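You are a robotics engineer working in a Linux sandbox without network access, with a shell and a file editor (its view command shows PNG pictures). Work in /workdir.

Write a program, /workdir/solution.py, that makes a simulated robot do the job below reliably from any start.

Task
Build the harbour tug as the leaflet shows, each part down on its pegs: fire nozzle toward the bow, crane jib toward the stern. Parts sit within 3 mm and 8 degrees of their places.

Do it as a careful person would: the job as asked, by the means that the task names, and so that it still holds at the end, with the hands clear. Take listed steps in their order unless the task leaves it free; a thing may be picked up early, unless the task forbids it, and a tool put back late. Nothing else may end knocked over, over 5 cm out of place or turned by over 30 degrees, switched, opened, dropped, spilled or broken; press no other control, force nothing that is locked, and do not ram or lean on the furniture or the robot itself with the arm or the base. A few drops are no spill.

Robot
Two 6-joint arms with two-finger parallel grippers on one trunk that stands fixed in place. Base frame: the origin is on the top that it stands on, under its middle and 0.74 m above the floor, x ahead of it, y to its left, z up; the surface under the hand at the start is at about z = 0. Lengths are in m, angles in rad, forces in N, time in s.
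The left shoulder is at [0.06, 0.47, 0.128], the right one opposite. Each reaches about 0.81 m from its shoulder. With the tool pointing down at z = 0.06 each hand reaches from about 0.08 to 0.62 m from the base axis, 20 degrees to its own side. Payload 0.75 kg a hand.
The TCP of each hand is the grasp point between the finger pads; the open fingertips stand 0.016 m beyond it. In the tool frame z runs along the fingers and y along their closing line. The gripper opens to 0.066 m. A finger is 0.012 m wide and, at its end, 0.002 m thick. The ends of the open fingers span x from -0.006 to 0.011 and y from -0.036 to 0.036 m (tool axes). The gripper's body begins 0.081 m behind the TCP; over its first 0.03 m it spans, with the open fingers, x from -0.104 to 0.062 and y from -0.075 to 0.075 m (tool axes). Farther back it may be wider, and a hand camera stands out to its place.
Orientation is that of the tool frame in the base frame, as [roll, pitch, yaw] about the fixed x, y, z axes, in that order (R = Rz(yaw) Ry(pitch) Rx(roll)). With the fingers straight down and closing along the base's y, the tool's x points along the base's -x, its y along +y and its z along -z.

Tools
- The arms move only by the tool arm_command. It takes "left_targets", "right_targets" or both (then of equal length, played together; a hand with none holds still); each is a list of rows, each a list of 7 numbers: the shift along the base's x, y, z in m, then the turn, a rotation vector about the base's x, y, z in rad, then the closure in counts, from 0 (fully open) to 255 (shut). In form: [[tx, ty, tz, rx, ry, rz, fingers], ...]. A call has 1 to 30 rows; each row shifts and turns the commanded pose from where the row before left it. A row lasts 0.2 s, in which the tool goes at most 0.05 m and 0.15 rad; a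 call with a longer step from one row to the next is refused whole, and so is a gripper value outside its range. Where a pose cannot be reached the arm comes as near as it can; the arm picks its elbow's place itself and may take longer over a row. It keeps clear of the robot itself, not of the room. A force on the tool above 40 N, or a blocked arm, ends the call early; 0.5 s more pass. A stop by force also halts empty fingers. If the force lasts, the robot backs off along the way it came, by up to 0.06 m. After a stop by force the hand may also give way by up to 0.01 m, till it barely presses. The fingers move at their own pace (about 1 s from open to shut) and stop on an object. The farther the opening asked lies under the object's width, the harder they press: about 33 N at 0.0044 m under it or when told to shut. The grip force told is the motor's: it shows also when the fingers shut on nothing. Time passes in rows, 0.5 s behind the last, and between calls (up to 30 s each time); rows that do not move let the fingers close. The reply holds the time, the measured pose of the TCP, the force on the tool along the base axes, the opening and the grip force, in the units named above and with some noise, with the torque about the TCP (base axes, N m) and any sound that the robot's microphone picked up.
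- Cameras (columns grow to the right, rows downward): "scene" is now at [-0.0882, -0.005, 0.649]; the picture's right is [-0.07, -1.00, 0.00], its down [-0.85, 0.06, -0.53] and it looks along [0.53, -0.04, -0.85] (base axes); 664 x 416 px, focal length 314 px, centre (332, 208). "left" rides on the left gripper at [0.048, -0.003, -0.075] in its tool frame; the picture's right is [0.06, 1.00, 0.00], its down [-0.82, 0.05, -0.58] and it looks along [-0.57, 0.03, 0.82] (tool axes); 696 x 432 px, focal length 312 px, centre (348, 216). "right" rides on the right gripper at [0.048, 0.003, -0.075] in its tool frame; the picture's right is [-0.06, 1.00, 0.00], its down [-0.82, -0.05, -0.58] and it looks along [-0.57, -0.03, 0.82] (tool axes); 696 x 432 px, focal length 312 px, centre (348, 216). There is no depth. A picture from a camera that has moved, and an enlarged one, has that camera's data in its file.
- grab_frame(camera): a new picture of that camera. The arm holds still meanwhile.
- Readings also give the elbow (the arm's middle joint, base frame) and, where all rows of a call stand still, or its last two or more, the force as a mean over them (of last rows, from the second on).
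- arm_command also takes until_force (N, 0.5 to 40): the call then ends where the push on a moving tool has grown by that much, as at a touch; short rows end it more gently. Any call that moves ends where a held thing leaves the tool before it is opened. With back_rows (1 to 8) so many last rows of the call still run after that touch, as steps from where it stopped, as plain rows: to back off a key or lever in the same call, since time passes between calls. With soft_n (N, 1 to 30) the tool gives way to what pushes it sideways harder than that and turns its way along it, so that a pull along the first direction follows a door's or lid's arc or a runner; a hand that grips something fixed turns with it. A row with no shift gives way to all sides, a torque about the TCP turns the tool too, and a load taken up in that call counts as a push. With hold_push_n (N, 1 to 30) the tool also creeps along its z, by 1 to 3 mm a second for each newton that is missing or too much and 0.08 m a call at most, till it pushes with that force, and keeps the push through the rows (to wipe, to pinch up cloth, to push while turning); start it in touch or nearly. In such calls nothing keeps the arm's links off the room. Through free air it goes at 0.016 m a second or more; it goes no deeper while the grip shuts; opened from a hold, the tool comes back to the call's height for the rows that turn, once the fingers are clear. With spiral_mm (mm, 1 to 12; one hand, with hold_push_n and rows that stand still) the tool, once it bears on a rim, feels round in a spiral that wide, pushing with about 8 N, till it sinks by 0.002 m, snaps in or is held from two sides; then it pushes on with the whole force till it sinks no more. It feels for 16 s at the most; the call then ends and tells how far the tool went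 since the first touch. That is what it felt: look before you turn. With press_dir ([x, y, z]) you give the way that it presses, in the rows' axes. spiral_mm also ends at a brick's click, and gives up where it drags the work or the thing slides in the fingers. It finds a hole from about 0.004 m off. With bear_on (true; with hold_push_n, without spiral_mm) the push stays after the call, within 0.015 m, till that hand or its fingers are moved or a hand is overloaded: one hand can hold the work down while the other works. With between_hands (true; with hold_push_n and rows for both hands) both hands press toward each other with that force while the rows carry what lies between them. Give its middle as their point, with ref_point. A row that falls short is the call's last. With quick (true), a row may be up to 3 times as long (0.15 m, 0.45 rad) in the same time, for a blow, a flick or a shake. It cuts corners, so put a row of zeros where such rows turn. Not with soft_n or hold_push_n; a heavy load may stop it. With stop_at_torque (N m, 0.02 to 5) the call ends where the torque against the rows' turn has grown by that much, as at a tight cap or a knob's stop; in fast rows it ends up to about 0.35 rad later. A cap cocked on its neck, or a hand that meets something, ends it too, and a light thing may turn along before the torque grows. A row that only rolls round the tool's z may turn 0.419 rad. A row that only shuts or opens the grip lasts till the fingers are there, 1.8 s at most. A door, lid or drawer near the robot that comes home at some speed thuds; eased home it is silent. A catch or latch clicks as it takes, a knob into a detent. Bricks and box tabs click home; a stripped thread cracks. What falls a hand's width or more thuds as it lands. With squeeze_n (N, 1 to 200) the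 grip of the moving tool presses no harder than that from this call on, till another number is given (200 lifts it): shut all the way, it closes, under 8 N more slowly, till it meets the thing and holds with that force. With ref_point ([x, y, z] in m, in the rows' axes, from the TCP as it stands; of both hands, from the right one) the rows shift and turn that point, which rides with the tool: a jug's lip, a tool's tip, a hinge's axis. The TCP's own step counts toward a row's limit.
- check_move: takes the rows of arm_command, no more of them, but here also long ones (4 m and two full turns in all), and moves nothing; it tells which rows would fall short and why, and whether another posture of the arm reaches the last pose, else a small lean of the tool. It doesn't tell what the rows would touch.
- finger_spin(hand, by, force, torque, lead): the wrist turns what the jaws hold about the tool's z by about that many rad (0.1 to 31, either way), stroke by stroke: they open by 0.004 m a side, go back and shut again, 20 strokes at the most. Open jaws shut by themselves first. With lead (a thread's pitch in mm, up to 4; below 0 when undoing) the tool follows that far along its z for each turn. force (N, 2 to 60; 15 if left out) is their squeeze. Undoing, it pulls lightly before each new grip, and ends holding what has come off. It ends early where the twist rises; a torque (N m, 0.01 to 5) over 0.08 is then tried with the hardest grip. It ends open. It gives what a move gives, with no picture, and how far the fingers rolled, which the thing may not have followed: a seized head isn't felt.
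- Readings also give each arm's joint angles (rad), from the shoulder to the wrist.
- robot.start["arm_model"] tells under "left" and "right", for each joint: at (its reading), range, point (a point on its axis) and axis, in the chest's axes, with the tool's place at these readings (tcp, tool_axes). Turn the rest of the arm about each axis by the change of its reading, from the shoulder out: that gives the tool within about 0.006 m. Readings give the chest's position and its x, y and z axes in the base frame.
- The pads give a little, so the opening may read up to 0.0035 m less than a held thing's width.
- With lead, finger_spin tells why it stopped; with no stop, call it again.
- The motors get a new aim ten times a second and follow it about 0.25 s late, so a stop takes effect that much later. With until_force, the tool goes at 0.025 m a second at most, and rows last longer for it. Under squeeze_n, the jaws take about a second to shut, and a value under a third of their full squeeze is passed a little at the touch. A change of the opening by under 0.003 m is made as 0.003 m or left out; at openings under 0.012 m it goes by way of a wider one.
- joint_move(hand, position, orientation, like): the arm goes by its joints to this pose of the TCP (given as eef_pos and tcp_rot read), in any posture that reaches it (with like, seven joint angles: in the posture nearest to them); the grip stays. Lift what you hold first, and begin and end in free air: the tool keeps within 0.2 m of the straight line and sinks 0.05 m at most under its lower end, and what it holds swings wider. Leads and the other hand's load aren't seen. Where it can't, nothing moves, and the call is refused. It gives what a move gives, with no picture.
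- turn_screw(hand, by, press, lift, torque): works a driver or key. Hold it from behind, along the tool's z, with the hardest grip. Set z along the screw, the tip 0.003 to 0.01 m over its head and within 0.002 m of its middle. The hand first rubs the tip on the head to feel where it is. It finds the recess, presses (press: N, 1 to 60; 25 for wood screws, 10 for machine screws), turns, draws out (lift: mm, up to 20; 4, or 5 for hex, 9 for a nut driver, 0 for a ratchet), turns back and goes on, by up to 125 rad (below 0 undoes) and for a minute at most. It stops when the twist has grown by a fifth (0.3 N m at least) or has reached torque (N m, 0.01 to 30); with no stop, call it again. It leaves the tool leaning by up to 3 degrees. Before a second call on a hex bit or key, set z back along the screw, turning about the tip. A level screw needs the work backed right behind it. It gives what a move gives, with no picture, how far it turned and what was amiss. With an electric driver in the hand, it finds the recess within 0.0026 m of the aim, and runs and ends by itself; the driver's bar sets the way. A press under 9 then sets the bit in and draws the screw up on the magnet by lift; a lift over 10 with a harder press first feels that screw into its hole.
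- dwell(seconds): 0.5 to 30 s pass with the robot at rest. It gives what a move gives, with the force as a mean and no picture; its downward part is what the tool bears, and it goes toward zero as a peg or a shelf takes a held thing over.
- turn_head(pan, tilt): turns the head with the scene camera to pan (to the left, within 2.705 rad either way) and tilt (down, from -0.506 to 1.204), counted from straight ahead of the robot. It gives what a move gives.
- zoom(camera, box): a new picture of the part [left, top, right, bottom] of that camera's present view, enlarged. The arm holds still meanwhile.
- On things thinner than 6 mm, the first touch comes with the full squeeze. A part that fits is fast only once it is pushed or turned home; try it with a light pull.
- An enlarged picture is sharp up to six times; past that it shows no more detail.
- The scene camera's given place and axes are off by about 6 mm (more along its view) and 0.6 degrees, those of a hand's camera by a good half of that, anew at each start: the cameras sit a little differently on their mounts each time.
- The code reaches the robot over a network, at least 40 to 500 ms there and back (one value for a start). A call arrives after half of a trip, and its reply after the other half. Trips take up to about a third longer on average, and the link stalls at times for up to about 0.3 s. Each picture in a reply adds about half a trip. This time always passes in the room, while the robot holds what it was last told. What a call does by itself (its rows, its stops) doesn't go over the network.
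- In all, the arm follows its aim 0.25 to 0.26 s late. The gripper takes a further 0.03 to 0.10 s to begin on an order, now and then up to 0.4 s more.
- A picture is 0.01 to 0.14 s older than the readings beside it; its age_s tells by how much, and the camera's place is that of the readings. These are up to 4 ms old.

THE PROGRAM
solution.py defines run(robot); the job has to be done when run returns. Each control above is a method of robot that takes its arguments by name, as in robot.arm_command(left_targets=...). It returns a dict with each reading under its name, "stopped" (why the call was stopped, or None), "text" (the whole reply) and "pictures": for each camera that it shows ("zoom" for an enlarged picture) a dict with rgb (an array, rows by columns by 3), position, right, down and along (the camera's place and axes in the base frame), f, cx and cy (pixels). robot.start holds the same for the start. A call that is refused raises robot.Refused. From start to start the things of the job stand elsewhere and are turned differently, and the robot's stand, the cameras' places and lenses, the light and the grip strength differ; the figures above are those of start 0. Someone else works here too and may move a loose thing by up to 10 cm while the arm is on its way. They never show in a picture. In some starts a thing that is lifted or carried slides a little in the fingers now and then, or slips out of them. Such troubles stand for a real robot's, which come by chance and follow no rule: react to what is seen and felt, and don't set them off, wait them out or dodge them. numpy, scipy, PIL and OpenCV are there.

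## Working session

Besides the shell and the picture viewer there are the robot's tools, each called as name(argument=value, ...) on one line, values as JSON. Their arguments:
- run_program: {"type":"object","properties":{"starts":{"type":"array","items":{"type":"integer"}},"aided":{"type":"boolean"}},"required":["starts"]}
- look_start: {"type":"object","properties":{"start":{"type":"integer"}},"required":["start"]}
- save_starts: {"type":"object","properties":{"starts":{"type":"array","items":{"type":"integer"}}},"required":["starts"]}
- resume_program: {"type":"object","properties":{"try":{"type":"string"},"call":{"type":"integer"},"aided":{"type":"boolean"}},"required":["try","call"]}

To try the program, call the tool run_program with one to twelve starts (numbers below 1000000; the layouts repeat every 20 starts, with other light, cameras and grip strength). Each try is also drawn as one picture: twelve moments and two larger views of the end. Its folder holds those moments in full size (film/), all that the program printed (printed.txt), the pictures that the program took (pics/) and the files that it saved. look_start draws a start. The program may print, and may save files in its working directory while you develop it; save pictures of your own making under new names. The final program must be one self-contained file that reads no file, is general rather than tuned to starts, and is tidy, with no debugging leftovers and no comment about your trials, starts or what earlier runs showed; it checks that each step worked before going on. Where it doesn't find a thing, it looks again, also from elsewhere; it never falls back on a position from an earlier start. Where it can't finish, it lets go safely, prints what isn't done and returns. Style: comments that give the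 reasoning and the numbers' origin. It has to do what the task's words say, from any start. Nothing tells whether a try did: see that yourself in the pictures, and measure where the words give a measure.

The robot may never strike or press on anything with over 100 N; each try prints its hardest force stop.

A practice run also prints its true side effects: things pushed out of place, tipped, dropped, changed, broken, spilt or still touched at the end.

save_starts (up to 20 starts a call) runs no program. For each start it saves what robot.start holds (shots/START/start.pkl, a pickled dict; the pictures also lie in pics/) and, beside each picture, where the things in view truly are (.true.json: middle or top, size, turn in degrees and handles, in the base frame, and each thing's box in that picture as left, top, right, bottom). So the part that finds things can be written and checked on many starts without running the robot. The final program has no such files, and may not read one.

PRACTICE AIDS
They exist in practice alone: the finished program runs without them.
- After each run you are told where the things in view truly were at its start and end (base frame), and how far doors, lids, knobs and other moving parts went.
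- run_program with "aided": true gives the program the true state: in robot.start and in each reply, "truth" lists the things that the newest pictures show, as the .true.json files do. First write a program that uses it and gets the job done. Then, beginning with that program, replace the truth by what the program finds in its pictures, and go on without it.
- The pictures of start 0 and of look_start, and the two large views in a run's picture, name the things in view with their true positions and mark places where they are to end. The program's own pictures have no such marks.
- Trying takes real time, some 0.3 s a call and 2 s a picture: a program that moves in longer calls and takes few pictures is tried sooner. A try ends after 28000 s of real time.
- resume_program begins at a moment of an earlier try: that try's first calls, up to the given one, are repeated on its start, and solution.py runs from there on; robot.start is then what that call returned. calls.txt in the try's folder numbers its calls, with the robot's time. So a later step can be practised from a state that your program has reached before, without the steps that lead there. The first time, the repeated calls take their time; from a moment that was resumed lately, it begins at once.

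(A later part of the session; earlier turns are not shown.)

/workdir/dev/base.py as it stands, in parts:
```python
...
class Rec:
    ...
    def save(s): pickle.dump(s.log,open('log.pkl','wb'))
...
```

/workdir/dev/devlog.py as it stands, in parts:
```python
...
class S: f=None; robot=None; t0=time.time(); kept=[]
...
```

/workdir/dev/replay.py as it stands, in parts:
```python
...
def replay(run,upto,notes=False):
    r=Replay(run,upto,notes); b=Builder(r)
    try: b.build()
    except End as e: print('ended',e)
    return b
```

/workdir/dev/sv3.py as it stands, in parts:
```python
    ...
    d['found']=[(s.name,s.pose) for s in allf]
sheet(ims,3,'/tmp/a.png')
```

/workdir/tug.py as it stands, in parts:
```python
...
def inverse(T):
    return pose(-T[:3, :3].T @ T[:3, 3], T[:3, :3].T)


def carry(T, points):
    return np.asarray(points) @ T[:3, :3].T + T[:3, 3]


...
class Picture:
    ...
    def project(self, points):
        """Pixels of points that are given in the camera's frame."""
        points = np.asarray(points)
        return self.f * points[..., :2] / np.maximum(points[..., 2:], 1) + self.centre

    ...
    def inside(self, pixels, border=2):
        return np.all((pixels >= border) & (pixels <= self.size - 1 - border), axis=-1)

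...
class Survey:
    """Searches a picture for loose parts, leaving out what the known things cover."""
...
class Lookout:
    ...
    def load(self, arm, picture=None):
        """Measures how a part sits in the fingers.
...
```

run_program(starts=[56,57,58,59,60,61,64,69,71,72,74,75])

```text
start 56: the program ran to its end; ended at 1138 s after 666 calls; force stops 0; side effects: none; picture: runs/021_start56/film.png
truly, at the start (base frame, m): tug hull middle [0.292, -0.239, 0.037], turned -89.0 degrees; deckhouse middle [0.447, 0.102, 0.017], turned 114.0 degrees; towing winch middle [0.229, -0.561, 0.015], turned -87.0 degrees; towing post middle [0.091, -0.086, 0.014], turned 22.0 degrees; deck hatch middle [0.369, -0.509, 0.006], turned -122.0 degrees; anchor windlass middle [0.177, 0.207, 0.012], turned 54.0 degrees; capstan middle [0.459, -0.612, 0.011], turned -135.0 degrees; bollard middle [0.405, 0.208, 0.01], turned 24.0 degrees; bollard middle [0.207, -0.619, 0.01], turned -135.0 degrees; life raft middle [0.297, -0.479, 0.011], turned -83.0 degrees; life raft middle [0.234, 0.15, 0.011], turned -80.0 degrees; lifeboat middle [0.451, -0.438, 0.012], turned 100.0 degrees; crane post middle [0.273, 0.189, 0.022], turned -138.0 degrees; crane jib middle [0.466, -0.101, 0.012], turned -58.0 degrees; smoke stack middle [0.17, -0.114, 0.02], turned -153.0 degrees; smoke stack middle [0.541, -0.281, 0.02], turned 175.0 degrees
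truly, at the end (base frame, m): tug hull middle [0.293, -0.239, 0.037], turned -89.0 degrees; deckhouse middle [0.293, -0.268, 0.083], turned -89.0 degrees; towing winch middle [0.291, -0.168, 0.081], turned -89.0 degrees; towing post middle [0.291, -0.125, 0.08], turned 91.0 degrees; deck hatch middle [0.29, -0.08, 0.072], turned 91.0 degrees; anchor windlass middle [0.295, -0.368, 0.078], turned -89.0 degrees; capstan middle [0.296, -0.407, 0.077], turned 47.0 degrees; bollard middle [0.246, -0.1, 0.076], turned 91.0 degrees; bollard middle [0.334, -0.098, 0.076], turned -89.0 degrees; life raft middle [0.341, -0.268, 0.077], turned 91.0 degrees; life raft middle [0.245, -0.269, 0.077], turned 91.0 degrees; lifeboat middle [0.243, -0.169, 0.078], turned -89.0 degrees; crane post middle [0.34, -0.178, 0.088], turned -89.0 degrees; crane jib middle [0.339, -0.159, 0.114], turned -89.0 degrees; smoke stack middle [0.17, -0.114, 0.02], turned -153.0 degrees; smoke stack middle [0.541, -0.281, 0.02], turned 175.0 degrees
Setback: no hand can take the fire nozzle.
Setback: no hand can take the fire nozzle.
Not built in: fire nozzle, smoke stack, smoke stack, roof, mast, radar.
calls 666 real 2271

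start 57: the program ran to its end; ended at 1479 s after 958 calls; force stops 0; side effects: none; picture: runs/021_start57/film.png
truly, at the start (base frame, m): tug hull middle [0.282, -0.052, 0.037], turned -89.0 degrees; deckhouse middle [0.383, 0.235, 0.017], turned -72.0 degrees; towing winch middle [0.261, -0.295, 0.015], turned 167.0 degrees; towing post middle [0.185, 0.345, 0.014], turned -117.0 degrees; deck hatch middle [0.474, -0.216, 0.006], turned 166.0 degrees; anchor windlass middle [0.481, 0.047, 0.012], turned 35.0 degrees; capstan middle [0.225, -0.368, 0.011], turned 56.0 degrees; bollard middle [0.086, 0.154, 0.01], turned -39.0 degrees; bollard middle [0.122, -0.267, 0.01], turned -32.0 degrees; life raft middle [0.501, -0.337, 0.011], turned 71.0 degrees; life raft middle [0.083, 0.345, 0.011], turned -31.0 degrees; lifeboat middle [0.333, -0.324, 0.012], turned -147.0 degrees; crane post middle [0.237, 0.248, 0.022], turned 64.0 degrees; crane jib middle [0.385, -0.006, 0.012], turned -102.0 degrees; smoke stack middle [0.118, -0.057, 0.02], turned -175.0 degrees; smoke stack middle [0.38, -0.259, 0.02], turned -70.0 degrees
truly, at the end (base frame, m): tug hull middle [0.282, -0.051, 0.037], turned -90.0 degrees; deckhouse middle [0.283, -0.081, 0.083], turned -90.0 degrees; towing winch middle [0.282, 0.019, 0.081], turned -90.0 degrees; towing post middle [0.281, 0.063, 0.08], turned -90.0 degrees; deck hatch middle [0.281, 0.107, 0.072], turned -90.0 degrees; anchor windlass middle [0.284, -0.181, 0.078], turned -89.0 degrees; capstan middle [0.284, -0.219, 0.077], turned -60.0 degrees; bollard middle [0.325, 0.089, 0.076], turned 91.0 degrees; bollard middle [0.237, 0.088, 0.076], turned 91.0 degrees; life raft middle [0.33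, -0.081, 0.077], turned -90.0 degrees; life raft middle [0.235, -0.082, 0.077], turned -90.0 degrees; lifeboat middle [0.234, 0.019, 0.078], turned 90.0 degrees; crane post middle [0.33, 0.009, 0.088], turned 90.0 degrees; crane jib middle [0.33, 0.027, 0.114], turned -90.0 degrees; smoke stack middle [0.268, -0.031, 0.112], turned 90.0 degrees; smoke stack middle [0.298, -0.03, 0.112], turned 90.0 degrees
The tug is built.
calls 958 real 2626

start 58: the program ran to its end; ended at 1569 s after 968 calls; force stops 0; side effects: none; picture: runs/021_start58/film.png
truly, at the start (base frame, m): tug hull middle [0.344, -0.166, 0.037], turned -90.0 degrees; deckhouse middle [0.37, 0.167, 0.017], turned -9.0 degrees; towing winch middle [0.295, -0.484, 0.015], turned 168.0 degrees; towing post middle [0.433, 0.073, 0.014], turned -152.0 degrees; deck hatch middle [0.315, -0.544, 0.006], turned -97.0 degrees; capstan middle [0.373, -0.43, 0.011], turned -39.0 degrees; bollard middle [0.4, 0.316, 0.01], turned 101.0 degrees; bollard middle [0.46, -0.417, 0.01], turned -141.0 degrees; life raft middle [0.34, -0.445, 0.011], turned -90.0 degrees; life raft middle [0.172, -0.014, 0.011], turned -20.0 degrees; lifeboat middle [0.382, -0.5, 0.012], turned 153.0 degrees; crane post middle [0.151, -0.179, 0.022], turned -103.0 degrees; crane jib middle [0.462, 0.323, 0.012], turned 174.0 degrees; smoke stack middle [0.443, 0.006, 0.02], turned 137.0 degrees; smoke stack middle [0.202, -0.356, 0.02], turned -30.0 degrees; fire nozzle middle [0.31, -0.596, 0.013], turned -5.0 degrees
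truly, at the end (base frame, m): tug hull middle [0.344, -0.165, 0.037], turned -90.0 degrees; deckhouse middle [0.345, -0.195, 0.083], turned -90.0 degrees; towing winch middle [0.344, -0.096, 0.081], turned -90.0 degrees; towing post middle [0.344, -0.052, 0.08], turned 90.0 degrees; deck hatch middle [0.344, -0.007, 0.072], turned 90.0 degrees; anchor windlass middle [0.345, -0.295, 0.078], turned -90.0 degrees; capstan middle [0.345, -0.334, 0.077], turned 160.0 degrees; bollard middle [0.299, -0.025, 0.076], turned 90.0 degrees; bollard middle [0.387, -0.025, 0.076], turned -90.0 degrees; life raft middle [0.297, -0.195, 0.077], turned 90.0 degrees; life raft middle [0.392, -0.195, 0.077], turned -90.0 degrees; lifeboat middle [0.296, -0.095, 0.078], turned 90.0 degrees; crane post middle [0.392, -0.105, 0.088], turned 90.0 degrees; crane jib middle [0.392, -0.087, 0.114], turned -90.0 degrees; smoke stack middle [0.33, -0.145, 0.112], turned 90.0 degrees; smoke stack middle [0.36, -0.145, 0.112], turned -90.0 degrees
The tug is built.
calls 968 real 2822

start 59: the program ran to its end; ended at 1375 s after 883 calls; force stops 0; side effects: none; picture: runs/021_start59/film.png
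truly, at the start (base frame, m): tug hull middle [0.301, -0.24, 0.037], turned -90.0 degrees; deckhouse middle [0.189, 0.054, 0.017], turned 34.0 degrees; towing winch middle [0.386, -0.618, 0.015], turned 95.0 degrees; towing post middle [0.202, 0.175, 0.014], turned 55.0 degrees; deck hatch middle [0.164, -0.672, 0.006], turned 77.0 degrees; anchor windlass middle [0.375, 0.173, 0.012], turned 130.0 degrees; capstan middle [0.392, -0.179, 0.011], turned -94.0 degrees; bollard middle [0.337, 0.113, 0.01], turned 161.0 degrees; bollard middle [0.412, -0.505, 0.01], turned 60.0 degrees; life raft middle [0.238, -0.499, 0.011], turned -3.0 degrees; life raft middle [0.424, -0.136, 0.011], turned -39.0 degrees; lifeboat middle [0.349, -0.719, 0.012], turned 139.0 degrees; crane post middle [0.363, 0.236, 0.022], turned -20.0 degrees; crane jib middle [0.154, -0.164, 0.012], turned 39.0 degrees; smoke stack middle [0.321, -0.022, 0.02], turned -98.0 degrees; smoke stack middle [0.225, -0.606, 0.02], turned -38.0 degrees
truly, at the end (base frame, m): tug hull middle [0.301, -0.24, 0.037], turned -90.0 degrees; deckhouse middle [0.302, -0.269, 0.083], turned -90.0 degrees; towing winch middle [0.302, -0.17, 0.081], turned -90.0 degrees; towing post middle [0.302, -0.126, 0.08], turned 90.0 degrees; deck hatch middle [0.301, -0.082, 0.072], turned -90.0 degrees; anchor windlass middle [0.301, -0.369, 0.078], turned -90.0 degrees; capstan middle [0.301, -0.408, 0.077], turned -170.0 degrees; bollard middle [0.346, -0.1, 0.076], turned 90.0 degrees; bollard middle [0.257, -0.1, 0.076], turned -90.0 degrees; life raft middle [0.35, -0.27, 0.077], turned -90.0 degrees; life raft middle [0.253, -0.27, 0.077], turned 90.0 degrees; lifeboat middle [0.253, -0.17, 0.078], turned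 90.0 degrees; crane post middle [0.35, -0.179, 0.088], turned 90.0 degrees; crane jib middle [0.349, -0.161, 0.114], turned -90.0 degrees; smoke stack middle [0.287, -0.219, 0.112], turned 90.0 degrees; smoke stack middle [0.317, -0.22, 0.112], turned -90.0 degrees
Setback: the bollard is no longer there.
The tug is built.
calls 883 real 2742

start 60: the program ran to its end; ended at 1349 s after 1061 calls; force stops 0; side effects: none; picture: runs/021_start60/film.png
truly, at the start (base frame, m): tug hull middle [0.201, -0.052, 0.037], turned -103.0 degrees; deckhouse middle [0.417, 0.39, 0.017], turned -70.0 degrees; towing winch middle [0.273, -0.347, 0.015], turned 118.0 degrees; towing post middle [0.199, 0.285, 0.014], turned -139.0 degrees; deck hatch middle [0.373, -0.239, 0.006], turned 98.0 degrees; anchor windlass middle [0.227, 0.231, 0.012], turned -41.0 degrees; capstan middle [0.358, -0.392, 0.011], turned -45.0 degrees; bollard middle [0.22, 0.411, 0.01], turned -146.0 degrees; bollard middle [0.423, -0.163, 0.01], turned 164.0 degrees; life raft middle [0.105, -0.34, 0.011], turned -79.0 degrees; life raft middle [0.398, 0.215, 0.011], turned 126.0 degrees; lifeboat middle [0.303, -0.417, 0.012], turned 125.0 degrees; crane post middle [0.047, 0.095, 0.022], turned 138.0 degrees; crane jib middle [0.295, 0.425, 0.012], turned 39.0 degrees; smoke stack middle [0.28, 0.185, 0.02], turned 48.0 degrees; smoke stack middle [0.349, -0.311, 0.02], turned -131.0 degrees
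truly, at the end (base frame, m): tug hull middle [0.201, -0.052, 0.037], turned -103.0 degrees; deckhouse middle [0.195, -0.082, 0.083], turned -103.0 degrees; towing winch middle [0.217, 0.016, 0.081], turned -103.0 degrees; towing post middle [0.228, 0.059, 0.08], turned -103.0 degrees; deck hatch middle [0.237, 0.102, 0.072], turned 77.0 degrees; anchor windlass middle [0.172, -0.179, 0.078], turned 77.0 degrees; capstan middle [0.164, -0.216, 0.077], turned 137.0 degrees; bollard middle [0.276, 0.074, 0.076], turned -103.0 degrees; bollard middle [0.191, 0.094, 0.076], turned 77.0 degrees; life raft middle [0.242, -0.092, 0.077], turned 77.0 degrees; life raft middle [0.148, -0.07, 0.077], turned 77.0 degrees; lifeboat middle [0.171, 0.027, 0.078], turned 77.0 degrees; crane post middle [0.262, -0.005, 0.088], turned -103.0 degrees; crane jib middle [0.267, 0.013, 0.114], turned -103.0 degrees; smoke stack middle [0.192, -0.03, 0.112], turned 77.0 degrees; smoke stack middle [0.221, -0.036, 0.112], turned -103.0 degrees
The tug is built.
calls 1061 real 2270

start 61: the program ran to its end; ended at 1198 s after 825 calls; force stops 0; side effects: none; picture: runs/021_start61/film.png
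truly, at the start (base frame, m): tug hull middle [0.329, -0.045, 0.037], turned -89.0 degrees; deckhouse middle [0.39, 0.325, 0.017], turned 125.0 degrees; towing winch middle [0.257, -0.327, 0.015], turned 81.0 degrees; towing post middle [0.491, -0.007, 0.014], turned 165.0 degrees; deck hatch middle [0.385, -0.362, 0.006], turned 130.0 degrees; anchor windlass middle [0.132, -0.051, 0.012], turned -53.0 degrees; capstan middle [0.348, -0.437, 0.011], turned -44.0 degrees; bollard middle [0.248, 0.379, 0.01], turned -143.0 degrees; bollard middle [0.178, -0.405, 0.01], turned 60.0 degrees; life raft middle [0.39, -0.278, 0.011], turned -14.0 degrees; life raft middle [0.272, 0.21, 0.011], turned -72.0 degrees; lifeboat middle [0.327, -0.269, 0.012], turned -174.0 degrees; crane post middle [0.204, 0.254, 0.022], turned 97.0 degrees; crane jib middle [0.495, 0.439, 0.012], turned -131.0 degrees; smoke stack middle [0.115, 0.2, 0.02], turned 2.0 degrees; smoke stack middle [0.434, -0.362, 0.02], turned -85.0 degrees
truly, at the end (base frame, m): tug hull middle [0.329, -0.044, 0.037], turned -89.0 degrees; deckhouse middle [0.33, -0.074, 0.083], turned -89.0 degrees; towing winch middle [0.327, 0.026, 0.081], turned -89.0 degrees; towing post middle [0.327, 0.07, 0.08], turned 91.0 degrees; deck hatch middle [0.326, 0.114, 0.072], turned -89.0 degrees; anchor windlass middle [0.331, -0.174, 0.078], turned 91.0 degrees; capstan middle [0.332, -0.212, 0.077], turned 63.0 degrees; bollard middle [0.37, 0.097, 0.076], turned 91.0 degrees; bollard middle [0.282, 0.095, 0.076], turned -89.0 degrees; life raft middle [0.378, -0.073, 0.077], turned 91.0 degrees; life raft middle [0.282, -0.075, 0.077], turned -89.0 degrees; lifeboat middle [0.279, 0.025, 0.078], turned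 -89.0 degrees; crane post middle [0.376, 0.017, 0.088], turned -89.0 degrees; crane jib middle [0.376, 0.035, 0.114], turned -89.0 degrees; smoke stack middle [0.314, -0.025, 0.112], turned -89.0 degrees; smoke stack middle [0.344, -0.024, 0.112], turned 91.0 degrees
The tug is built.
calls 825 real 2136

start 64: the program ran to its end; ended at 1793 s after 1406 calls; force stops 0; side effects: none; picture: runs/021_start64/film.png
truly, at the start (base frame, m): tug hull middle [0.307, -0.165, 0.037], turned 91.0 degrees; deckhouse middle [0.399, 0.163, 0.017], turned -69.0 degrees; towing winch middle [0.383, -0.456, 0.015], turned -70.0 degrees; towing post middle [0.473, -0.041, 0.014], turned 99.0 degrees; deck hatch middle [0.548, -0.16, 0.006], turned -158.0 degrees; anchor windlass middle [0.29, 0.306, 0.012], turned -46.0 degrees; capstan middle [0.17, -0.279, 0.011], turned 159.0 degrees; bollard middle [0.431, 0.051, 0.01], turned -153.0 degrees; bollard middle [0.493, -0.158, 0.01], turned -117.0 degrees; life raft middle [0.3, -0.496, 0.011], turned -169.0 degrees; life raft middle [0.4, 0.268, 0.011], turned -140.0 degrees; lifeboat middle [0.18, -0.541, 0.012], turned 75.0 degrees; crane post middle [0.181, -0.071, 0.022], turned -85.0 degrees; crane jib middle [0.278, 0.237, 0.012], turned 175.0 degrees; smoke stack middle [0.492, -0.092, 0.02], turned 168.0 degrees; smoke stack middle [0.109, -0.164, 0.02], turned -175.0 degrees
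truly, at the end (base frame, m): tug hull middle [0.307, -0.165, 0.037], turned 91.0 degrees; deckhouse middle [0.307, -0.134, 0.083], turned 91.0 degrees; towing winch middle [0.308, -0.234, 0.081], turned -90.0 degrees; towing post middle [0.309, -0.278, 0.08], turned 91.0 degrees; deck hatch middle [0.309, -0.322, 0.072], turned -89.0 degrees; anchor windlass middle [0.306, -0.035, 0.078], turned 90.0 degrees; capstan middle [0.306, 0.003, 0.077], turned -65.0 degrees; bollard middle [0.353, -0.304, 0.076], turned -90.0 degrees; bollard middle [0.265, -0.305, 0.076], turned -89.0 degrees; life raft middle [0.259, -0.135, 0.077], turned -89.0 degrees; life raft middle [0.355, -0.135, 0.077], turned -90.0 degrees; lifeboat middle [0.356, -0.234, 0.078], turned -90.0 degrees; crane post middle [0.26, -0.225, 0.088], turned -89.0 degrees; crane jib middle [0.26, -0.244, 0.114], turned 91.0 degrees; smoke stack middle [0.323, -0.184, 0.112], turned 91.0 degrees; smoke stack middle [0.293, -0.185, 0.112], turned -89.0 degrees
Setback: the right arm was stopped: out of reach.
Setback: it found no way there; nothing moved.
Setback: the mast is nowhere to be seen.
Setback: the mast is nowhere to be seen.
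Not built in: mast, radar.
calls 1406 real 3316

start 69: the program ran to its end; ended at 1649 s after 1067 calls; force stops 0; side effects: none; picture: runs/021_start69/film.png
truly, at the start (base frame, m): tug hull middle [0.309, -0.169, 0.037], turned -94.0 degrees; deckhouse middle [0.31, 0.19, 0.017], turned -10.0 degrees; towing winch middle [0.466, -0.368, 0.015], turned -45.0 degrees; towing post middle [0.203, 0.277, 0.014], turned 76.0 degrees; deck hatch middle [0.471, -0.243, 0.006], turned 110.0 degrees; anchor windlass middle [0.043, 0.087, 0.012], turned -11.0 degrees; capstan middle [0.26, -0.448, 0.011], turned -124.0 degrees; bollard middle [0.172, 0.086, 0.01], turned 172.0 degrees; bollard middle [0.46, -0.584, 0.01], turned 94.0 degrees; life raft middle [0.261, -0.393, 0.011], turned 61.0 degrees; life raft middle [0.248, 0.063, 0.011], turned -115.0 degrees; lifeboat middle [0.165, -0.247, 0.012], turned -168.0 degrees; crane post middle [0.453, -0.069, 0.022], turned 68.0 degrees; crane jib middle [0.335, 0.334, 0.012], turned -15.0 degrees; smoke stack middle [0.402, 0.077, 0.02], turned -157.0 degrees; smoke stack middle [0.362, -0.5, 0.02], turned 18.0 degrees
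truly, at the end (base frame, m): tug hull middle [0.309, -0.169, 0.037], turned -94.0 degrees; deckhouse middle [0.307, -0.198, 0.083], turned -94.0 degrees; towing winch middle [0.314, -0.098, 0.081], turned 86.0 degrees; towing post middle [0.318, -0.055, 0.08], turned 86.0 degrees; deck hatch middle [0.321, -0.011, 0.072], turned -94.0 degrees; anchor windlass middle [0.299, -0.298, 0.078], turned 86.0 degrees; capstan middle [0.297, -0.336, 0.077], turned 137.0 degrees; bollard middle [0.276, -0.026, 0.076], turned 86.0 degrees; bollard middle [0.363, -0.032, 0.076], turned -94.0 degrees; life raft middle [0.355, -0.202, 0.077], turned -94.0 degrees; life raft middle [0.259, -0.195, 0.077], turned 86.0 degrees; lifeboat middle [0.266, -0.095, 0.078], turned -94.0 degrees; crane post middle [0.361, -0.112, 0.088], turned 86.0 degrees; crane jib middle [0.363, -0.094, 0.114], turned -94.0 degrees; smoke stack middle [0.296, -0.147, 0.112], turned -94.0 degrees; smoke stack middle [0.326, -0.15, 0.112], turned -94.0 degrees
Setback: the towing post is no longer there.
The tug is built.
calls 1067 real 3187

start 71: the program ran to its end; ended at 1597 s after 1020 calls; force stops 0; side effects: none; picture: runs/021_start71/film.png
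truly, at the start (base frame, m): tug hull middle [0.297, -0.124, 0.037], turned -90.0 degrees; deckhouse middle [0.445, -0.052, 0.017], turned 80.0 degrees; towing winch middle [0.28, -0.505, 0.015], turned 84.0 degrees; towing post middle [0.227, 0.182, 0.014], turned 85.0 degrees; deck hatch middle [0.131, -0.599, 0.006], turned 145.0 degrees; anchor windlass middle [0.303, 0.281, 0.012], turned 141.0 degrees; capstan middle [0.28, -0.392, 0.011], turned -63.0 degrees; bollard middle [0.497, 0.351, 0.01], turned 78.0 degrees; bollard middle [0.412, -0.509, 0.01], turned 17.0 degrees; life raft middle [0.467, -0.508, 0.011], turned -64.0 degrees; life raft middle [0.394, 0.042, 0.011], turned -179.0 degrees; lifeboat middle [0.465, -0.348, 0.012], turned -88.0 degrees; crane post middle [0.325, 0.16, 0.022], turned 158.0 degrees; crane jib middle [0.314, 0.22, 0.012], turned 163.0 degrees; smoke stack middle [0.2, -0.11, 0.02], turned 174.0 degrees; smoke stack middle [0.315, -0.618, 0.02], turned -127.0 degrees
truly, at the end (base frame, m): tug hull middle [0.298, -0.125, 0.037], turned -90.0 degrees; deckhouse middle [0.298, -0.154, 0.083], turned -90.0 degrees; towing winch middle [0.298, -0.055, 0.081], turned 90.0 degrees; towing post middle [0.299, -0.011, 0.08], turned 90.0 degrees; deck hatch middle [0.299, 0.033, 0.072], turned 89.0 degrees; anchor windlass middle [0.296, -0.255, 0.078], turned -90.0 degrees; capstan middle [0.296, -0.293, 0.077], turned -166.0 degrees; bollard middle [0.343, 0.015, 0.076], turned 90.0 degrees; bollard middle [0.255, 0.016, 0.076], turned -90.0 degrees; life raft middle [0.345, -0.155, 0.077], turned 90.0 degrees; life raft middle [0.25, -0.154, 0.077], turned 89.0 degrees; lifeboat middle [0.251, -0.054, 0.078], turned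 89.0 degrees; crane post middle [0.346, -0.065, 0.088], turned 90.0 degrees; crane jib middle [0.347, -0.047, 0.114], turned -91.0 degrees; smoke stack middle [0.283, -0.104, 0.112], turned -90.0 degrees; smoke stack middle [0.313, -0.104, 0.112], turned 90.0 degrees
Setback: the left hand doesn't get down to the life raft.
Setback: the left hand doesn't get down to the radar.
The tug is built.
calls 1020 real 3000

start 72: the program ran to its end; ended at 1425 s after 1117 calls; force stops 0; side effects: none; picture: runs/021_start72/film.png
truly, at the start (base frame, m): tug hull middle [0.238, -0.171, 0.037], turned -91.0 degrees; deckhouse middle [0.396, 0.054, 0.017], turned -65.0 degrees; towing winch middle [0.083, -0.152, 0.015], turned -37.0 degrees; towing post middle [0.115, 0.126, 0.014], turned -128.0 degrees; deck hatch middle [0.321, -0.561, 0.006], turned 65.0 degrees; anchor windlass middle [0.312, 0.206, 0.012], turned -28.0 degrees; capstan middle [0.413, -0.438, 0.011], turned -68.0 degrees; bollard middle [0.106, 0.07, 0.01], turned -45.0 degrees; bollard middle [0.124, -0.321, 0.01], turned -153.0 degrees; life raft middle [0.353, -0.203, 0.011], turned 42.0 degrees; life raft middle [0.17, 0.108, 0.011], turned -149.0 degrees; lifeboat middle [0.096, -0.245, 0.012], turned 24.0 degrees; crane post middle [0.42, -0.064, 0.022], turned -126.0 degrees; crane jib middle [0.429, -0.147, 0.012], turned 48.0 degrees; smoke stack middle [0.375, 0.182, 0.02], turned 17.0 degrees; smoke stack middle [0.402, -0.308, 0.02], turned 171.0 degrees
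truly, at the end (base frame, m): tug hull middle [0.238, -0.171, 0.037], turned -91.0 degrees; deckhouse middle [0.238, -0.201, 0.083], turned -91.0 degrees; towing winch middle [0.238, -0.101, 0.081], turned 89.0 degrees; towing post middle [0.239, -0.057, 0.08], turned -91.0 degrees; deck hatch middle [0.24, -0.013, 0.072], turned 89.0 degrees; anchor windlass middle [0.237, -0.301, 0.078], turned 89.0 degrees; capstan middle [0.236, -0.339, 0.077], turned -170.0 degrees; bollard middle [0.196, -0.031, 0.076], turned -91.0 degrees; bollard middle [0.284, -0.032, 0.076], turned 89.0 degrees; life raft middle [0.285, -0.202, 0.077], turned -90.0 degrees; life raft middle [0.19, -0.201, 0.077], turned 89.0 degrees; lifeboat middle [0.191, -0.1, 0.078], turned -91.0 degrees; crane post middle [0.287, -0.112, 0.088], turned -91.0 degrees; crane jib middle [0.287, -0.094, 0.114], turned -90.0 degrees; smoke stack middle [0.223, -0.151, 0.112], turned -91.0 degrees; smoke stack middle [0.254, -0.151, 0.112], turned -91.0 degrees
Setback: the bollard is no longer there.
The tug is built.
calls 1117 real 3068

start 74: the program ran to its end; ended at 1338 s after 938 calls; force stops 0; side effects: none; picture: runs/021_start74/film.png
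truly, at the start (base frame, m): tug hull middle [0.298, -0.036, 0.037], turned -88.0 degrees; deckhouse middle [0.453, 0.265, 0.017], turned -90.0 degrees; towing winch middle [0.442, -0.192, 0.015], turned 117.0 degrees; towing post middle [0.245, 0.349, 0.014], turned -124.0 degrees; deck hatch middle [0.458, -0.12, 0.006], turned -165.0 degrees; anchor windlass middle [0.459, -0.041, 0.012], turned -127.0 degrees; capstan middle [0.186, -0.12, 0.011], turned 49.0 degrees; bollard middle [0.42, 0.143, 0.01], turned -76.0 degrees; bollard middle [0.25, -0.339, 0.01], turned -152.0 degrees; life raft middle [0.453, -0.327, 0.011], turned 58.0 degrees; life raft middle [0.179, 0.24, 0.011], turned -158.0 degrees; lifeboat middle [0.304, -0.511, 0.012], turned 112.0 degrees; crane post middle [0.474, 0.161, 0.022], turned 18.0 degrees; crane jib middle [0.426, 0.399, 0.012], turned 148.0 degrees; smoke stack middle [0.166, 0.141, 0.02], turned -134.0 degrees; smoke stack middle [0.088, -0.087, 0.02], turned 11.0 degrees
truly, at the end (base frame, m): tug hull middle [0.298, -0.036, 0.037], turned -88.0 degrees; deckhouse middle [0.299, -0.066, 0.083], turned -88.0 degrees; towing winch middle [0.295, 0.034, 0.081], turned 92.0 degrees; towing post middle [0.294, 0.078, 0.08], turned -89.0 degrees; deck hatch middle [0.294, 0.122, 0.072], turned -88.0 degrees; anchor windlass middle [0.302, -0.166, 0.078], turned 92.0 degrees; capstan middle [0.302, -0.204, 0.077], turned -139.0 degrees; bollard middle [0.338, 0.105, 0.076], turned 92.0 degrees; bollard middle [0.25, 0.103, 0.076], turned 92.0 degrees; life raft middle [0.347, -0.064, 0.077], turned -88.0 degrees; life raft middle [0.25, -0.067, 0.077], turned -88.0 degrees; lifeboat middle [0.248, 0.033, 0.078], turned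 -88.0 degrees; crane post middle [0.344, 0.025, 0.088], turned -88.0 degrees; crane jib middle [0.344, 0.043, 0.114], turned -88.0 degrees; smoke stack middle [0.283, -0.017, 0.112], turned -88.0 degrees; smoke stack middle [0.313, -0.016, 0.112], turned -88.0 degrees
The tug is built.
calls 938 real 2554

start 75: the program ran to its end; ended at 1166 s after 974 calls; force stops 0; side effects: none; picture: runs/021_start75/film.png
truly, at the start (base frame, m): tug hull middle [0.251, -0.04, 0.037], turned -90.0 degrees; deckhouse middle [0.401, 0.306, 0.017], turned 38.0 degrees; towing winch middle [0.378, -0.435, 0.015], turned -32.0 degrees; towing post middle [0.237, 0.312, 0.014], turned 115.0 degrees; deck hatch middle [0.154, -0.295, 0.006], turned 23.0 degrees; anchor windlass middle [0.363, 0.008, 0.012], turned 96.0 degrees; capstan middle [0.1, -0.123, 0.011], turned -176.0 degrees; bollard middle [0.447, 0.033, 0.01], turned 154.0 degrees; bollard middle [0.427, -0.305, 0.01], turned -105.0 degrees; life raft middle [0.427, -0.206, 0.011], turned -9.0 degrees; life raft middle [0.189, 0.431, 0.011], turned 94.0 degrees; lifeboat middle [0.221, -0.318, 0.012], turned -110.0 degrees; crane post middle [0.377, 0.189, 0.022], turned -109.0 degrees; crane jib middle [0.383, 0.427, 0.012], turned 5.0 degrees; smoke stack middle [0.404, -0.046, 0.02], turned -57.0 degrees; smoke stack middle [0.11, -0.351, 0.02], turned -12.0 degrees
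truly, at the end (base frame, m): tug hull middle [0.251, -0.04, 0.037], turned -90.0 degrees; deckhouse middle [0.251, -0.07, 0.083], turned -90.0 degrees; towing winch middle [0.251, 0.031, 0.081], turned -90.0 degrees; towing post middle [0.251, 0.075, 0.08], turned -90.0 degrees; deck hatch middle [0.251, 0.119, 0.072], turned -90.0 degrees; anchor windlass middle [0.251, -0.17, 0.078], turned -90.0 degrees; capstan middle [0.251, -0.207, 0.077], turned -97.0 degrees; bollard middle [0.295, 0.101, 0.076], turned -90.0 degrees; bollard middle [0.207, 0.101, 0.076], turned 90.0 degrees; life raft middle [0.299, -0.069, 0.077], turned 90.0 degrees; life raft middle [0.203, -0.07, 0.077], turned -90.0 degrees; lifeboat middle [0.203, 0.03, 0.078], turned 90.0 degrees; crane post middle [0.299, 0.02, 0.088], turned -90.0 degrees; crane jib middle [0.3, 0.038, 0.114], turned -91.0 degrees; smoke stack middle [0.266, -0.019, 0.112], turned -90.0 degrees; smoke stack middle [0.236, -0.02, 0.112], turned 90.0 degrees
Setback: there is no room to grip the capstan.
The tug is built.
calls 974 real 2134
```

```bash
cd /workdir; grep -E "^ *[0-9]+ (cards|missing|survey|next view)" runs/021_start56/notes.txt | cut -c1-400; grep -B8 -m1 "no hand can" runs/021_start56/notes.txt | cut -c1-200; ./py - <<'E'
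import pickle,numpy as np,devlog
K=pickle.load(open('/workdir/runs/021_start56/kept.pkl','rb'))
r=K[0]; print(r['wall'],[(n,devlog.tw(T)[[0,1,5]]) for n,T in r['loose'] if n=='fire nozzle'])
E
echo; grep -B12 -A42 -m1 "out of reach" runs/021_start64/notes.txt | grep -v "^left_\|^right_\|^chest\|^head" | cut -c1-330
```

```text
  80 cards [(np.float32(0.89), array([552., -25.])), (np.float32(0.76), array([544., 550.])), (np.float32(0.63), array([ 544., -525.])), (np.float32(0.82), array([ 540., -525.])), (np.float32(0.74), array([544., -20.])), (np.float32(0.41), array([536., 550.]))] wall -832.00 0.99
  95 survey scene 1405 [('bollard', array([ 209., -622.])), ('towing post', array([ 92., -89.])), ('fire nozzle', array([ 193., -392.])), ('towing winch', array([ 232., -564.])), ('smoke stack', array([ 172., -118.])), ('life raft', array([ 299., -481.])), ('deck hatch', array([ 371., -511.])), ('mast', array([232.,  10.])), ('anchor windlass', array([177., 204.])), ('capstan', array([ 461., -613.
 109 survey scene 409 [('anchor windlass', array([173., 206.])), ('towing post', array([ 88., -87.])), ('life raft', array([231., 150.])), ('crane post', array([270., 190.])), ('smoke stack', array([ 167., -116.])), ('mast', array([228.,  12.])), ('radar', array([313.,  72.])), ('bollard', array([403., 209.])), ('fire nozzle', array([ 189., -391.])), ('deckhouse', array([444., 102.])), ('bollard',
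 109 missing []
 595    stage 20 [ 0.17  0.69 -0.38 -0.01  0.02 -0.13]
 596    stage 12 [ 0.45  0.05 -0.57 -0.02 -0.06 -0.35]
 597    pushed 2 [-0.01  0.22 -0.43  0.19  0.09 -0.25]
 598    load q 0.75 [-0.02 -0.01  0.04  0.02 -0.01  0.03]
 598    seen [ 0.02  0.2  -0.47  0.17  0.08 -0.29]
 604    tug right q 0.75 reach 2.62 maha 2.70 [ 0.27 -0.55 -0.15  0.06  0.06  0.03]
 604    support q 0.80 336.00 [-0.08 -0.09  0.03 -0.16 -0.08 -0.02]
 604 CHECK wheelhouse q 0.72 [-0.14  0.24 -0.05 -0.09  0.34 -0.01]
 631 MISHAP no hand can take the fire nozzle
-832.0 [('fire nozzle', array([ 188.9 , -390.79,   92.32]))]

right hand out of reach, approached as far as the arm can: row 3 (row 3: the arm would meet the robot's body; short by 0.006 m and 0.0 rad)
right joints allow a turn about the tool's z of: [0.0, -0.175]
 637 MISHAP the right arm was stopped: out of reach
 640 MISHAP it found no way there; nothing moved
 677    route right grade 0 height 104.33 pull 0
 680 PICK lifeboat right cost 11.49 direct False width 38.62 lean 15.00 at [ 187.98 -536.97    0.82   -0.53   -0.36   73.81] q [-0.63 -0.03  2.42  0.07  1.02  0.29]
 682     other life raft q 0.72 [-0.78  0.15 -0.89  0.06 -0.3   0.32] z 1.00
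 682    part lifeboat q 0.79 [ 0.25 -0.7  -0.93 -0.04  0.15  0.1 ] z -0.12
 684    pick miss [0.02 0.79 0.9 ]
 685    grip gap 17.20 of 38.62 [ 1.52  1.09 -0.1  -0.12 -0.09 -0.17]
 687    load q 0.22 [ 0.58 -0.11  0.37 -0.86 -0.92  0.88]
 689    load q 0.81 [  6.72   0.31   2.42  -1.84 -25.32   0.34]
 691    route right grade 0 height 124.95 pull 0
 695 SET DOWN lifeboat [  90.   -270.      0.62    1.27   -2.09   60.05]
 696    load q 0.66 [ 1.41 -0.2  -1.19  1.26 -3.01 -0.19]
 698    load q 0.73 [ 1.92 -0.18 -2.77  1.72 -5.7   0.  ]
 700    load q 0.73 [ 1.92 -0.21 -2.73  1.76 -5.66  0.07]
 702    down at [  91.13 -269.96    2.75    3.32   -7.6    61.24]
 714    route right grade 0 height 74.74 pull 0
 717 PICK lifeboat right cost 2.03 direct True width 19 lean 15.00 at [  91.13 -269.96    0.      0.      0.     61.34] q [1.36 0.18 2.21 0.02 1.05 0.18]
 719     other smoke stack q 0.77 [-0.86  0.42  0.7   0.13  0.12  1.33] z -1.85
 719    part lifeboat q 0.78 [-3.76 -1.45 -1.59  0.1  -0.02 -2.17] z -1.59
 721    pick miss [1.96 0.69 1.26]
 722    grip gap 16.80 of 19 [-1.08 -1.34 -1.27 -0.13 -0.03  0.1 ]
 724    load q 0.76 [-0.17 -0.02 -0.56  0.33  0.18 -0.54]
 724    route right grade 1 height 139.18 pull 0
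 724    route right grade 0 height 159.18 pull 0
 731    load q 0.74 [ 0.09 -0.02 -0.23  0.15  0.31  0.09]
 731    tug right q 0.71 reach 2.73 maha 5.09 [ 0.35 -0.45  0.51  0.12  0.03  0.03]
 731    aim moved [-0.38 -0.66 -0.3  -0.24 -0.29 -0.15] q [ 0.79  0.51  1.47 -0.24  1.39 -0.78]
 732    stage 20 [-1.3   1.36  0.48  0.06 -0.18 -0.37]
 733    stage 12 [ 0.05 -0.09  0.78  0.11  0.35  0.36]
 734    pushed 2 [ 0.07 -0.22 -0.24 -0.12 -0.21  0.28]
 735    load q 0.74 [ 0.24 -0.01 -0.59 -0.09  0.49  0.43]
 735    seen [-0.09 -0.23  0.4  -0.13  0.28 -0.15]
 741    tug right q 0.72 reach 2.70 maha 5.76 [ 0.05  0.13  0.46  0.23 -0.03  0.03]
 741 CHECK lifeboat q 0.77 [ 0.06 -0.3   0.36 -0.24  0.13 -0.17]
 741    route right grade 1 height 107.04 pull 0
 741    route right grade 0 height 150.22 pull 0
 745 PICK life raft right cost 0.14 direct True width 14 lean 0.00 at [ 308.24 -492.76    1.      0.09   -0.69   10.62] q [-0.07  0.13  2.23 -0.05  0.81 -0.32]
```

```bash
cd /workdir; grep -E "PICK|pick miss|SET DOWN|MISHAP|missing|survey|next view|LOST|no way" runs/021_start64/notes.txt | sed -n '1,12p;/lifeboat/,/lifeboat/p' | cut -c1-220 | head -30; echo; sed -n '/CHECK roof/,$p' runs/021_start64/notes.txt | cut -c1-200 | head -50; ./py - <<'E'
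import pickle,numpy as np,devlog
for r in ('019_start44','021_start64'):
  K=pickle.load(open(f'/workdir/runs/{r}/kept.pkl','rb'))
  r=K[0]; print(r['wall'],[(n,devlog.tw(T)[[0,1,5]]) for n,T in r['loose'] if n in('mast','radar')])
E
```

```text
  93 survey scene 1306 [('lifeboat', array([ 181., -537.])), ('smoke stack', array([ 114., -160.])), ('capstan', array([ 173., -275.])), ('life raft', array([ 302., -492.])), ('crane post', array([186., -67.])), ('towing
  93 survey scene 1306 [('lifeboat', array([ 181., -537.])), ('smoke stack', array([ 114., -160.])), ('capstan', array([ 173., -275.])), ('life raft', array([ 302., -492.])), ('crane post', array([186., -67.])), ('towing
 108 survey scene 359 [('anchor windlass', array([300., 305.])), ('crane jib', array([270., 238.])), ('smoke stack', array([ 116., -166.])), ('crane post', array([187., -73.])), ('life raft', array([411., 266.])), ('caps
 108 survey scene 359 [('anchor windlass', array([300., 305.])), ('crane jib', array([270., 238.])), ('smoke stack', array([ 116., -166.])), ('crane post', array([187., -73.])), ('life raft', array([411., 266.])), ('caps
 108 next view left [241.26 554.52 210.    83.41 159.51   0.  ] 378.00 ['mast']
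 114 survey left 60 [('towing post', array([470., -43.])), ('radar', array([474., 295.])), ('deckhouse', array([399., 162.])), ('bollard', array([429.,  52.])), ('life raft', array([401., 267.])), ('anchor windlass', arr
 114 next view left [368.14 326.31 210.   166.55 -68.26   0.  ] 91.80 ['mast']
 123 survey left 36 [('anchor windlass', array([296., 307.])), ('crane jib', array([265., 240.]))]
 123 next view right [ 368.14 -326.31  210.    143.01 -109.31    0.  ] 84.00 ['mast']
 134 survey right 52 [('radar', array([485., 296.])), ('deckhouse', array([410., 163.])), ('bollard', array([441.,  51.])), ('towing post', array([482., -41.])), ('wheelhouse', array([ 451., -161.]))]
 134 next view right [ 241.26 -554.52  210.     38.96  175.73    0.  ] 66.00 ['mast']
 142 survey right 29 [('roof', array([ 416., -623.])), ('life raft', array([ 306., -492.]))]
 142 next view right [ 188.56 -623.21  210.    147.83 -102.69    0.  ] 45.60 ['mast']
 148 survey right 39 [('towing winch', array([ 393., -453.])), ('lifeboat', array([ 189., -536.]))]
 148 survey right 39 [('towing winch', array([ 393., -453.])), ('lifeboat', array([ 189., -536.]))]
 148 next view left [368.14 613.69 210.   179.8    8.52   0.  ] 44.40 ['mast']
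 161 survey left 51 []
 161 next view right [ 368.14 -613.69  210.     38.96  175.73    0.  ] 31.40 ['mast']
 172 survey right 23 []
 172 next view left [241.26 554.52 210.   179.8    8.52   0.  ] 23.07 ['mast']
 185 survey left 20 [('anchor windlass', array([292., 306.]))]
 185 next view right [ 241.26 -554.52  210.    143.01  109.31    0.  ] 19.20 ['mast']
 195 survey right 16 []
 195 next view right [ 400.   -470.    210.    115.96 -137.67   -0.  ] 13.40 ['mast']
 201 survey right 19 [('crane jib', array([273., 239.])), ('deckhouse', array([411., 164.])), ('bollard', array([441.,  52.])), ('towing post', array([483., -38.])), ('smoke stack', array([502., -89.])), ('bollard', arra
 201 next view left [  0.96 135.17 210.   180.    -0.34   0.  ] 11.00 ['mast']
 212 survey left 4 []
 212 next view left [ 241.26  385.48  210.     83.41 -159.51   -0.  ] 5.86 ['mast']
 219 survey left 26 [('anchor windlass', array([295., 305.]))]
 219 missing ['mast']

1064 CHECK roof q 0.77 [-0.05 -0.55  0.02 -0.02  0.01 -0.3 ]
1064    route right grade 0 height 208.96 pull 0
1073 survey scene 44 []
1077 survey scene 106 []
1077 next view right [ 400.   -470.    210.    115.96  137.67    0.  ] 33.00 ['mast']
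1077    route right grade 0 height 240.00 pull 0
1082 survey right 12 []
1082 next view right [ 241.26 -554.52  210.     38.96  175.73    0.  ] 6.40 ['mast']
1082    route right grade 0 height 212.77 pull 0
1087 survey right 11 []
1087 next view right [ 368.14 -613.69  210.     38.96  175.73    0.  ] 2.04 ['mast']
1087    route right grade 0 height 210.50 pull 0
1093 survey right 11 []
1093 next view right [ 260.   -470.    210.    115.96  137.67    0.  ] 0.41 ['mast']
1093    route right grade 0 height 239.86 pull 0
1112 survey scene 1303 [('radar', array([481., 301.]))]
1126 survey scene 352 [('radar', array([483., 295.]))]
1126 next view left [400.   470.   210.   115.96 137.67   0.  ] 261.00 ['mast']
1126    route left grade 0 height 240.00 pull 0
1132 survey left 32 []
1132 next view left [260. 470. 210.   0. 180.   0.] 111.00 ['mast']
1132    route left grade 0 height 211.60 pull 0
1140 survey left 41 []
1140 next view right [ 241.26 -554.52  210.     38.96  175.73    0.  ] 64.00 ['mast']
1140    route left grade 0 height 240.69 pull 0
1144    route right grade 0 height 240.00 pull 0
1152 survey right 32 []
1152 next view left [368.14 613.69 210.   179.8    8.52   0.  ] 62.68 ['mast']
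1152    route right grade 0 height 240.88 pull 0
1156    route left grade 0 height 240.00 pull 0
1165 survey left 51 []
1165 next view right [ 495.03 -267.14  210.    143.01 -109.31    0.  ] 58.00 ['mast']
1165    route left grade 0 height 241.29 pull 0
1170    route right grade 0 height 240.00 pull 0
1176 survey right 42 [('radar', array([482., 302.]))]
1176 next view left [111.76 276.81 210.   109.58 142.8    0.  ] 45.00 ['mast']
1176    route right grade 0 height 239.55 pull 0
1180    route left grade 0 height 240.00 pull 0
1187 survey left 8 [('radar', array([478., 294.]))]
1187 next view right [ 188.56 -623.21  210.    147.83 -102.69    0.  ] 44.00 ['mast']
1187    route left grade 0 height 239.08 pull 0
1191    route right grade 0 height 240.00 pull 0
1197 survey right 37 []
1197 next view right [ 368.14 -613.69  210.     38.96  175.73    0.  ] 31.40 ['mast']
1197    no way right False [ 368.14 -613.69  210.     38.96  175.73    0.  ]
1197 next view right [ 260.   -470.    210.    115.96  137.67    0.  ] 22.20 ['mast']
1197    route right grade 0 height 210.00 pull 0
1203 survey right 13 []
1203 next view right [ 241.26 -554.52  210.    166.55  -68.26    0.  ] 18.00 ['mast']
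1203    route right grade 0 height 210.00 pull 0
-733.0 [('radar', array([483.05, 296.27, 135.66])), ('mast', array([188.88,  44.79,  49.32]))]
-736.0 [('radar', array([485.17, 295.81, 136.37]))]
```

```bash
cd /workdir; cat dev/sv3.py; cat > dev/svdebug.py <<'E'
"""svdebug.py run upto x y: replays a run and shows each survey round a place"""
from replay import *
import tug
run,upto,x,y=sys.argv[1],int(sys.argv[2]),float(sys.argv[3]),float(sys.argv[4])
tiles=[]; S=[]
old=Survey.parts
def parts(s,names):
    px=s.picture.project(carry(inverse(s.camera),[(x,y,20)]))[0]
    if s.picture.inside(px[None],10)[0] and s.picture.rgb[int(px[1]),int(px[0])].max()>0:
        c=px.astype(int); r=110; P=np.pad(s.picture.rgb,((r,r),(r,r),(0,0)))[c[1]:c[1]+2*r,c[0]:c[0]+2*r]
        O=np.pad(np.kron(s.odd*155+s.open*100,np.ones((2,2),np.uint8)),r+2)[c[1]+2:c[1]+2+2*r,c[0]+2:c[0]+2+2*r]
        tiles.append(np.vstack([P,np.dstack([O]*3)])); S.append(copy.deepcopy(s))
    return old(s,names)
Survey.parts=parts
replay(run,upto)
Image.fromarray(np.hstack(tiles)).resize((len(tiles)*330,660)).save('/tmp/a.png'); pickle.dump(S,open('/tmp/surveys.pkl','wb'))
E
./py dev/svdebug.py 021_start64 219 189 45
```

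```text
import sys; sys.path[:0]=['/workdir','/workdir/dev']
from sv import *
from collections import Counter
D=pickle.load(open('dev/survey.pkl','rb')); ims=[]
for st in map(int,sys.argv[1:]):
    d=D[st]; allf=[]
    for M,cam in d['views']:
        M.rgb=M.rgb.astype(np.uint8); M._blurred={}; t0=time.time()
        S=Survey(M,cam,[(s,inverse(cam)@T) for s,T in [(HULL_BODY,d["hull"]),(ROBOT_BODY,np.eye(4))]+[(CARD,T) for T in d["cards"]]]); F=S.parts(list(SHAPES))
        allf+=[s for s in F if all(np.linalg.norm(s.pose[:2,3]-o.pose[:2,3])>10 for o in allf)]
        im=cv2.resize(M.rgb,S.odd.shape[::-1]).astype(np.float32); im[S.open==0]*=0.6; im[S.odd>0]=(255,0,255); ims.append(im.astype(np.uint8)[:480,:664])
        print(st,'time %.1f'%(time.time()-t0),'min q %.2f p %.2f'%(min(s.quality for s in F),min(s.paint for s in F)))
    need=Counter(n for n,_,_ in LEAFLET); got=Counter(s.name for s in allf); print('  missing',dict(need-got),'extra',dict(got-need))
    for n,W in d['truth']:
        m=[s for s in allf if s.name==n and np.linalg.norm(s.pose[:2,3]-W[:2,3])<5]
        if not m: print('   not found',n,W[:2,3])
        elif n!='capstan':
            e=wrap(yaw_of(m[0].pose)-yaw_of(W)) if n in ONE_WAY else wrap(2*(yaw_of(m[0].pose)-yaw_of(W)))/2
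            if abs(e)>3*DEG: print('   yaw off',n,e/DEG)
    d['found']=[(s.name,s.pose) for s in allf]
sheet(ims,3,'/tmp/a.png')
ended 219
```

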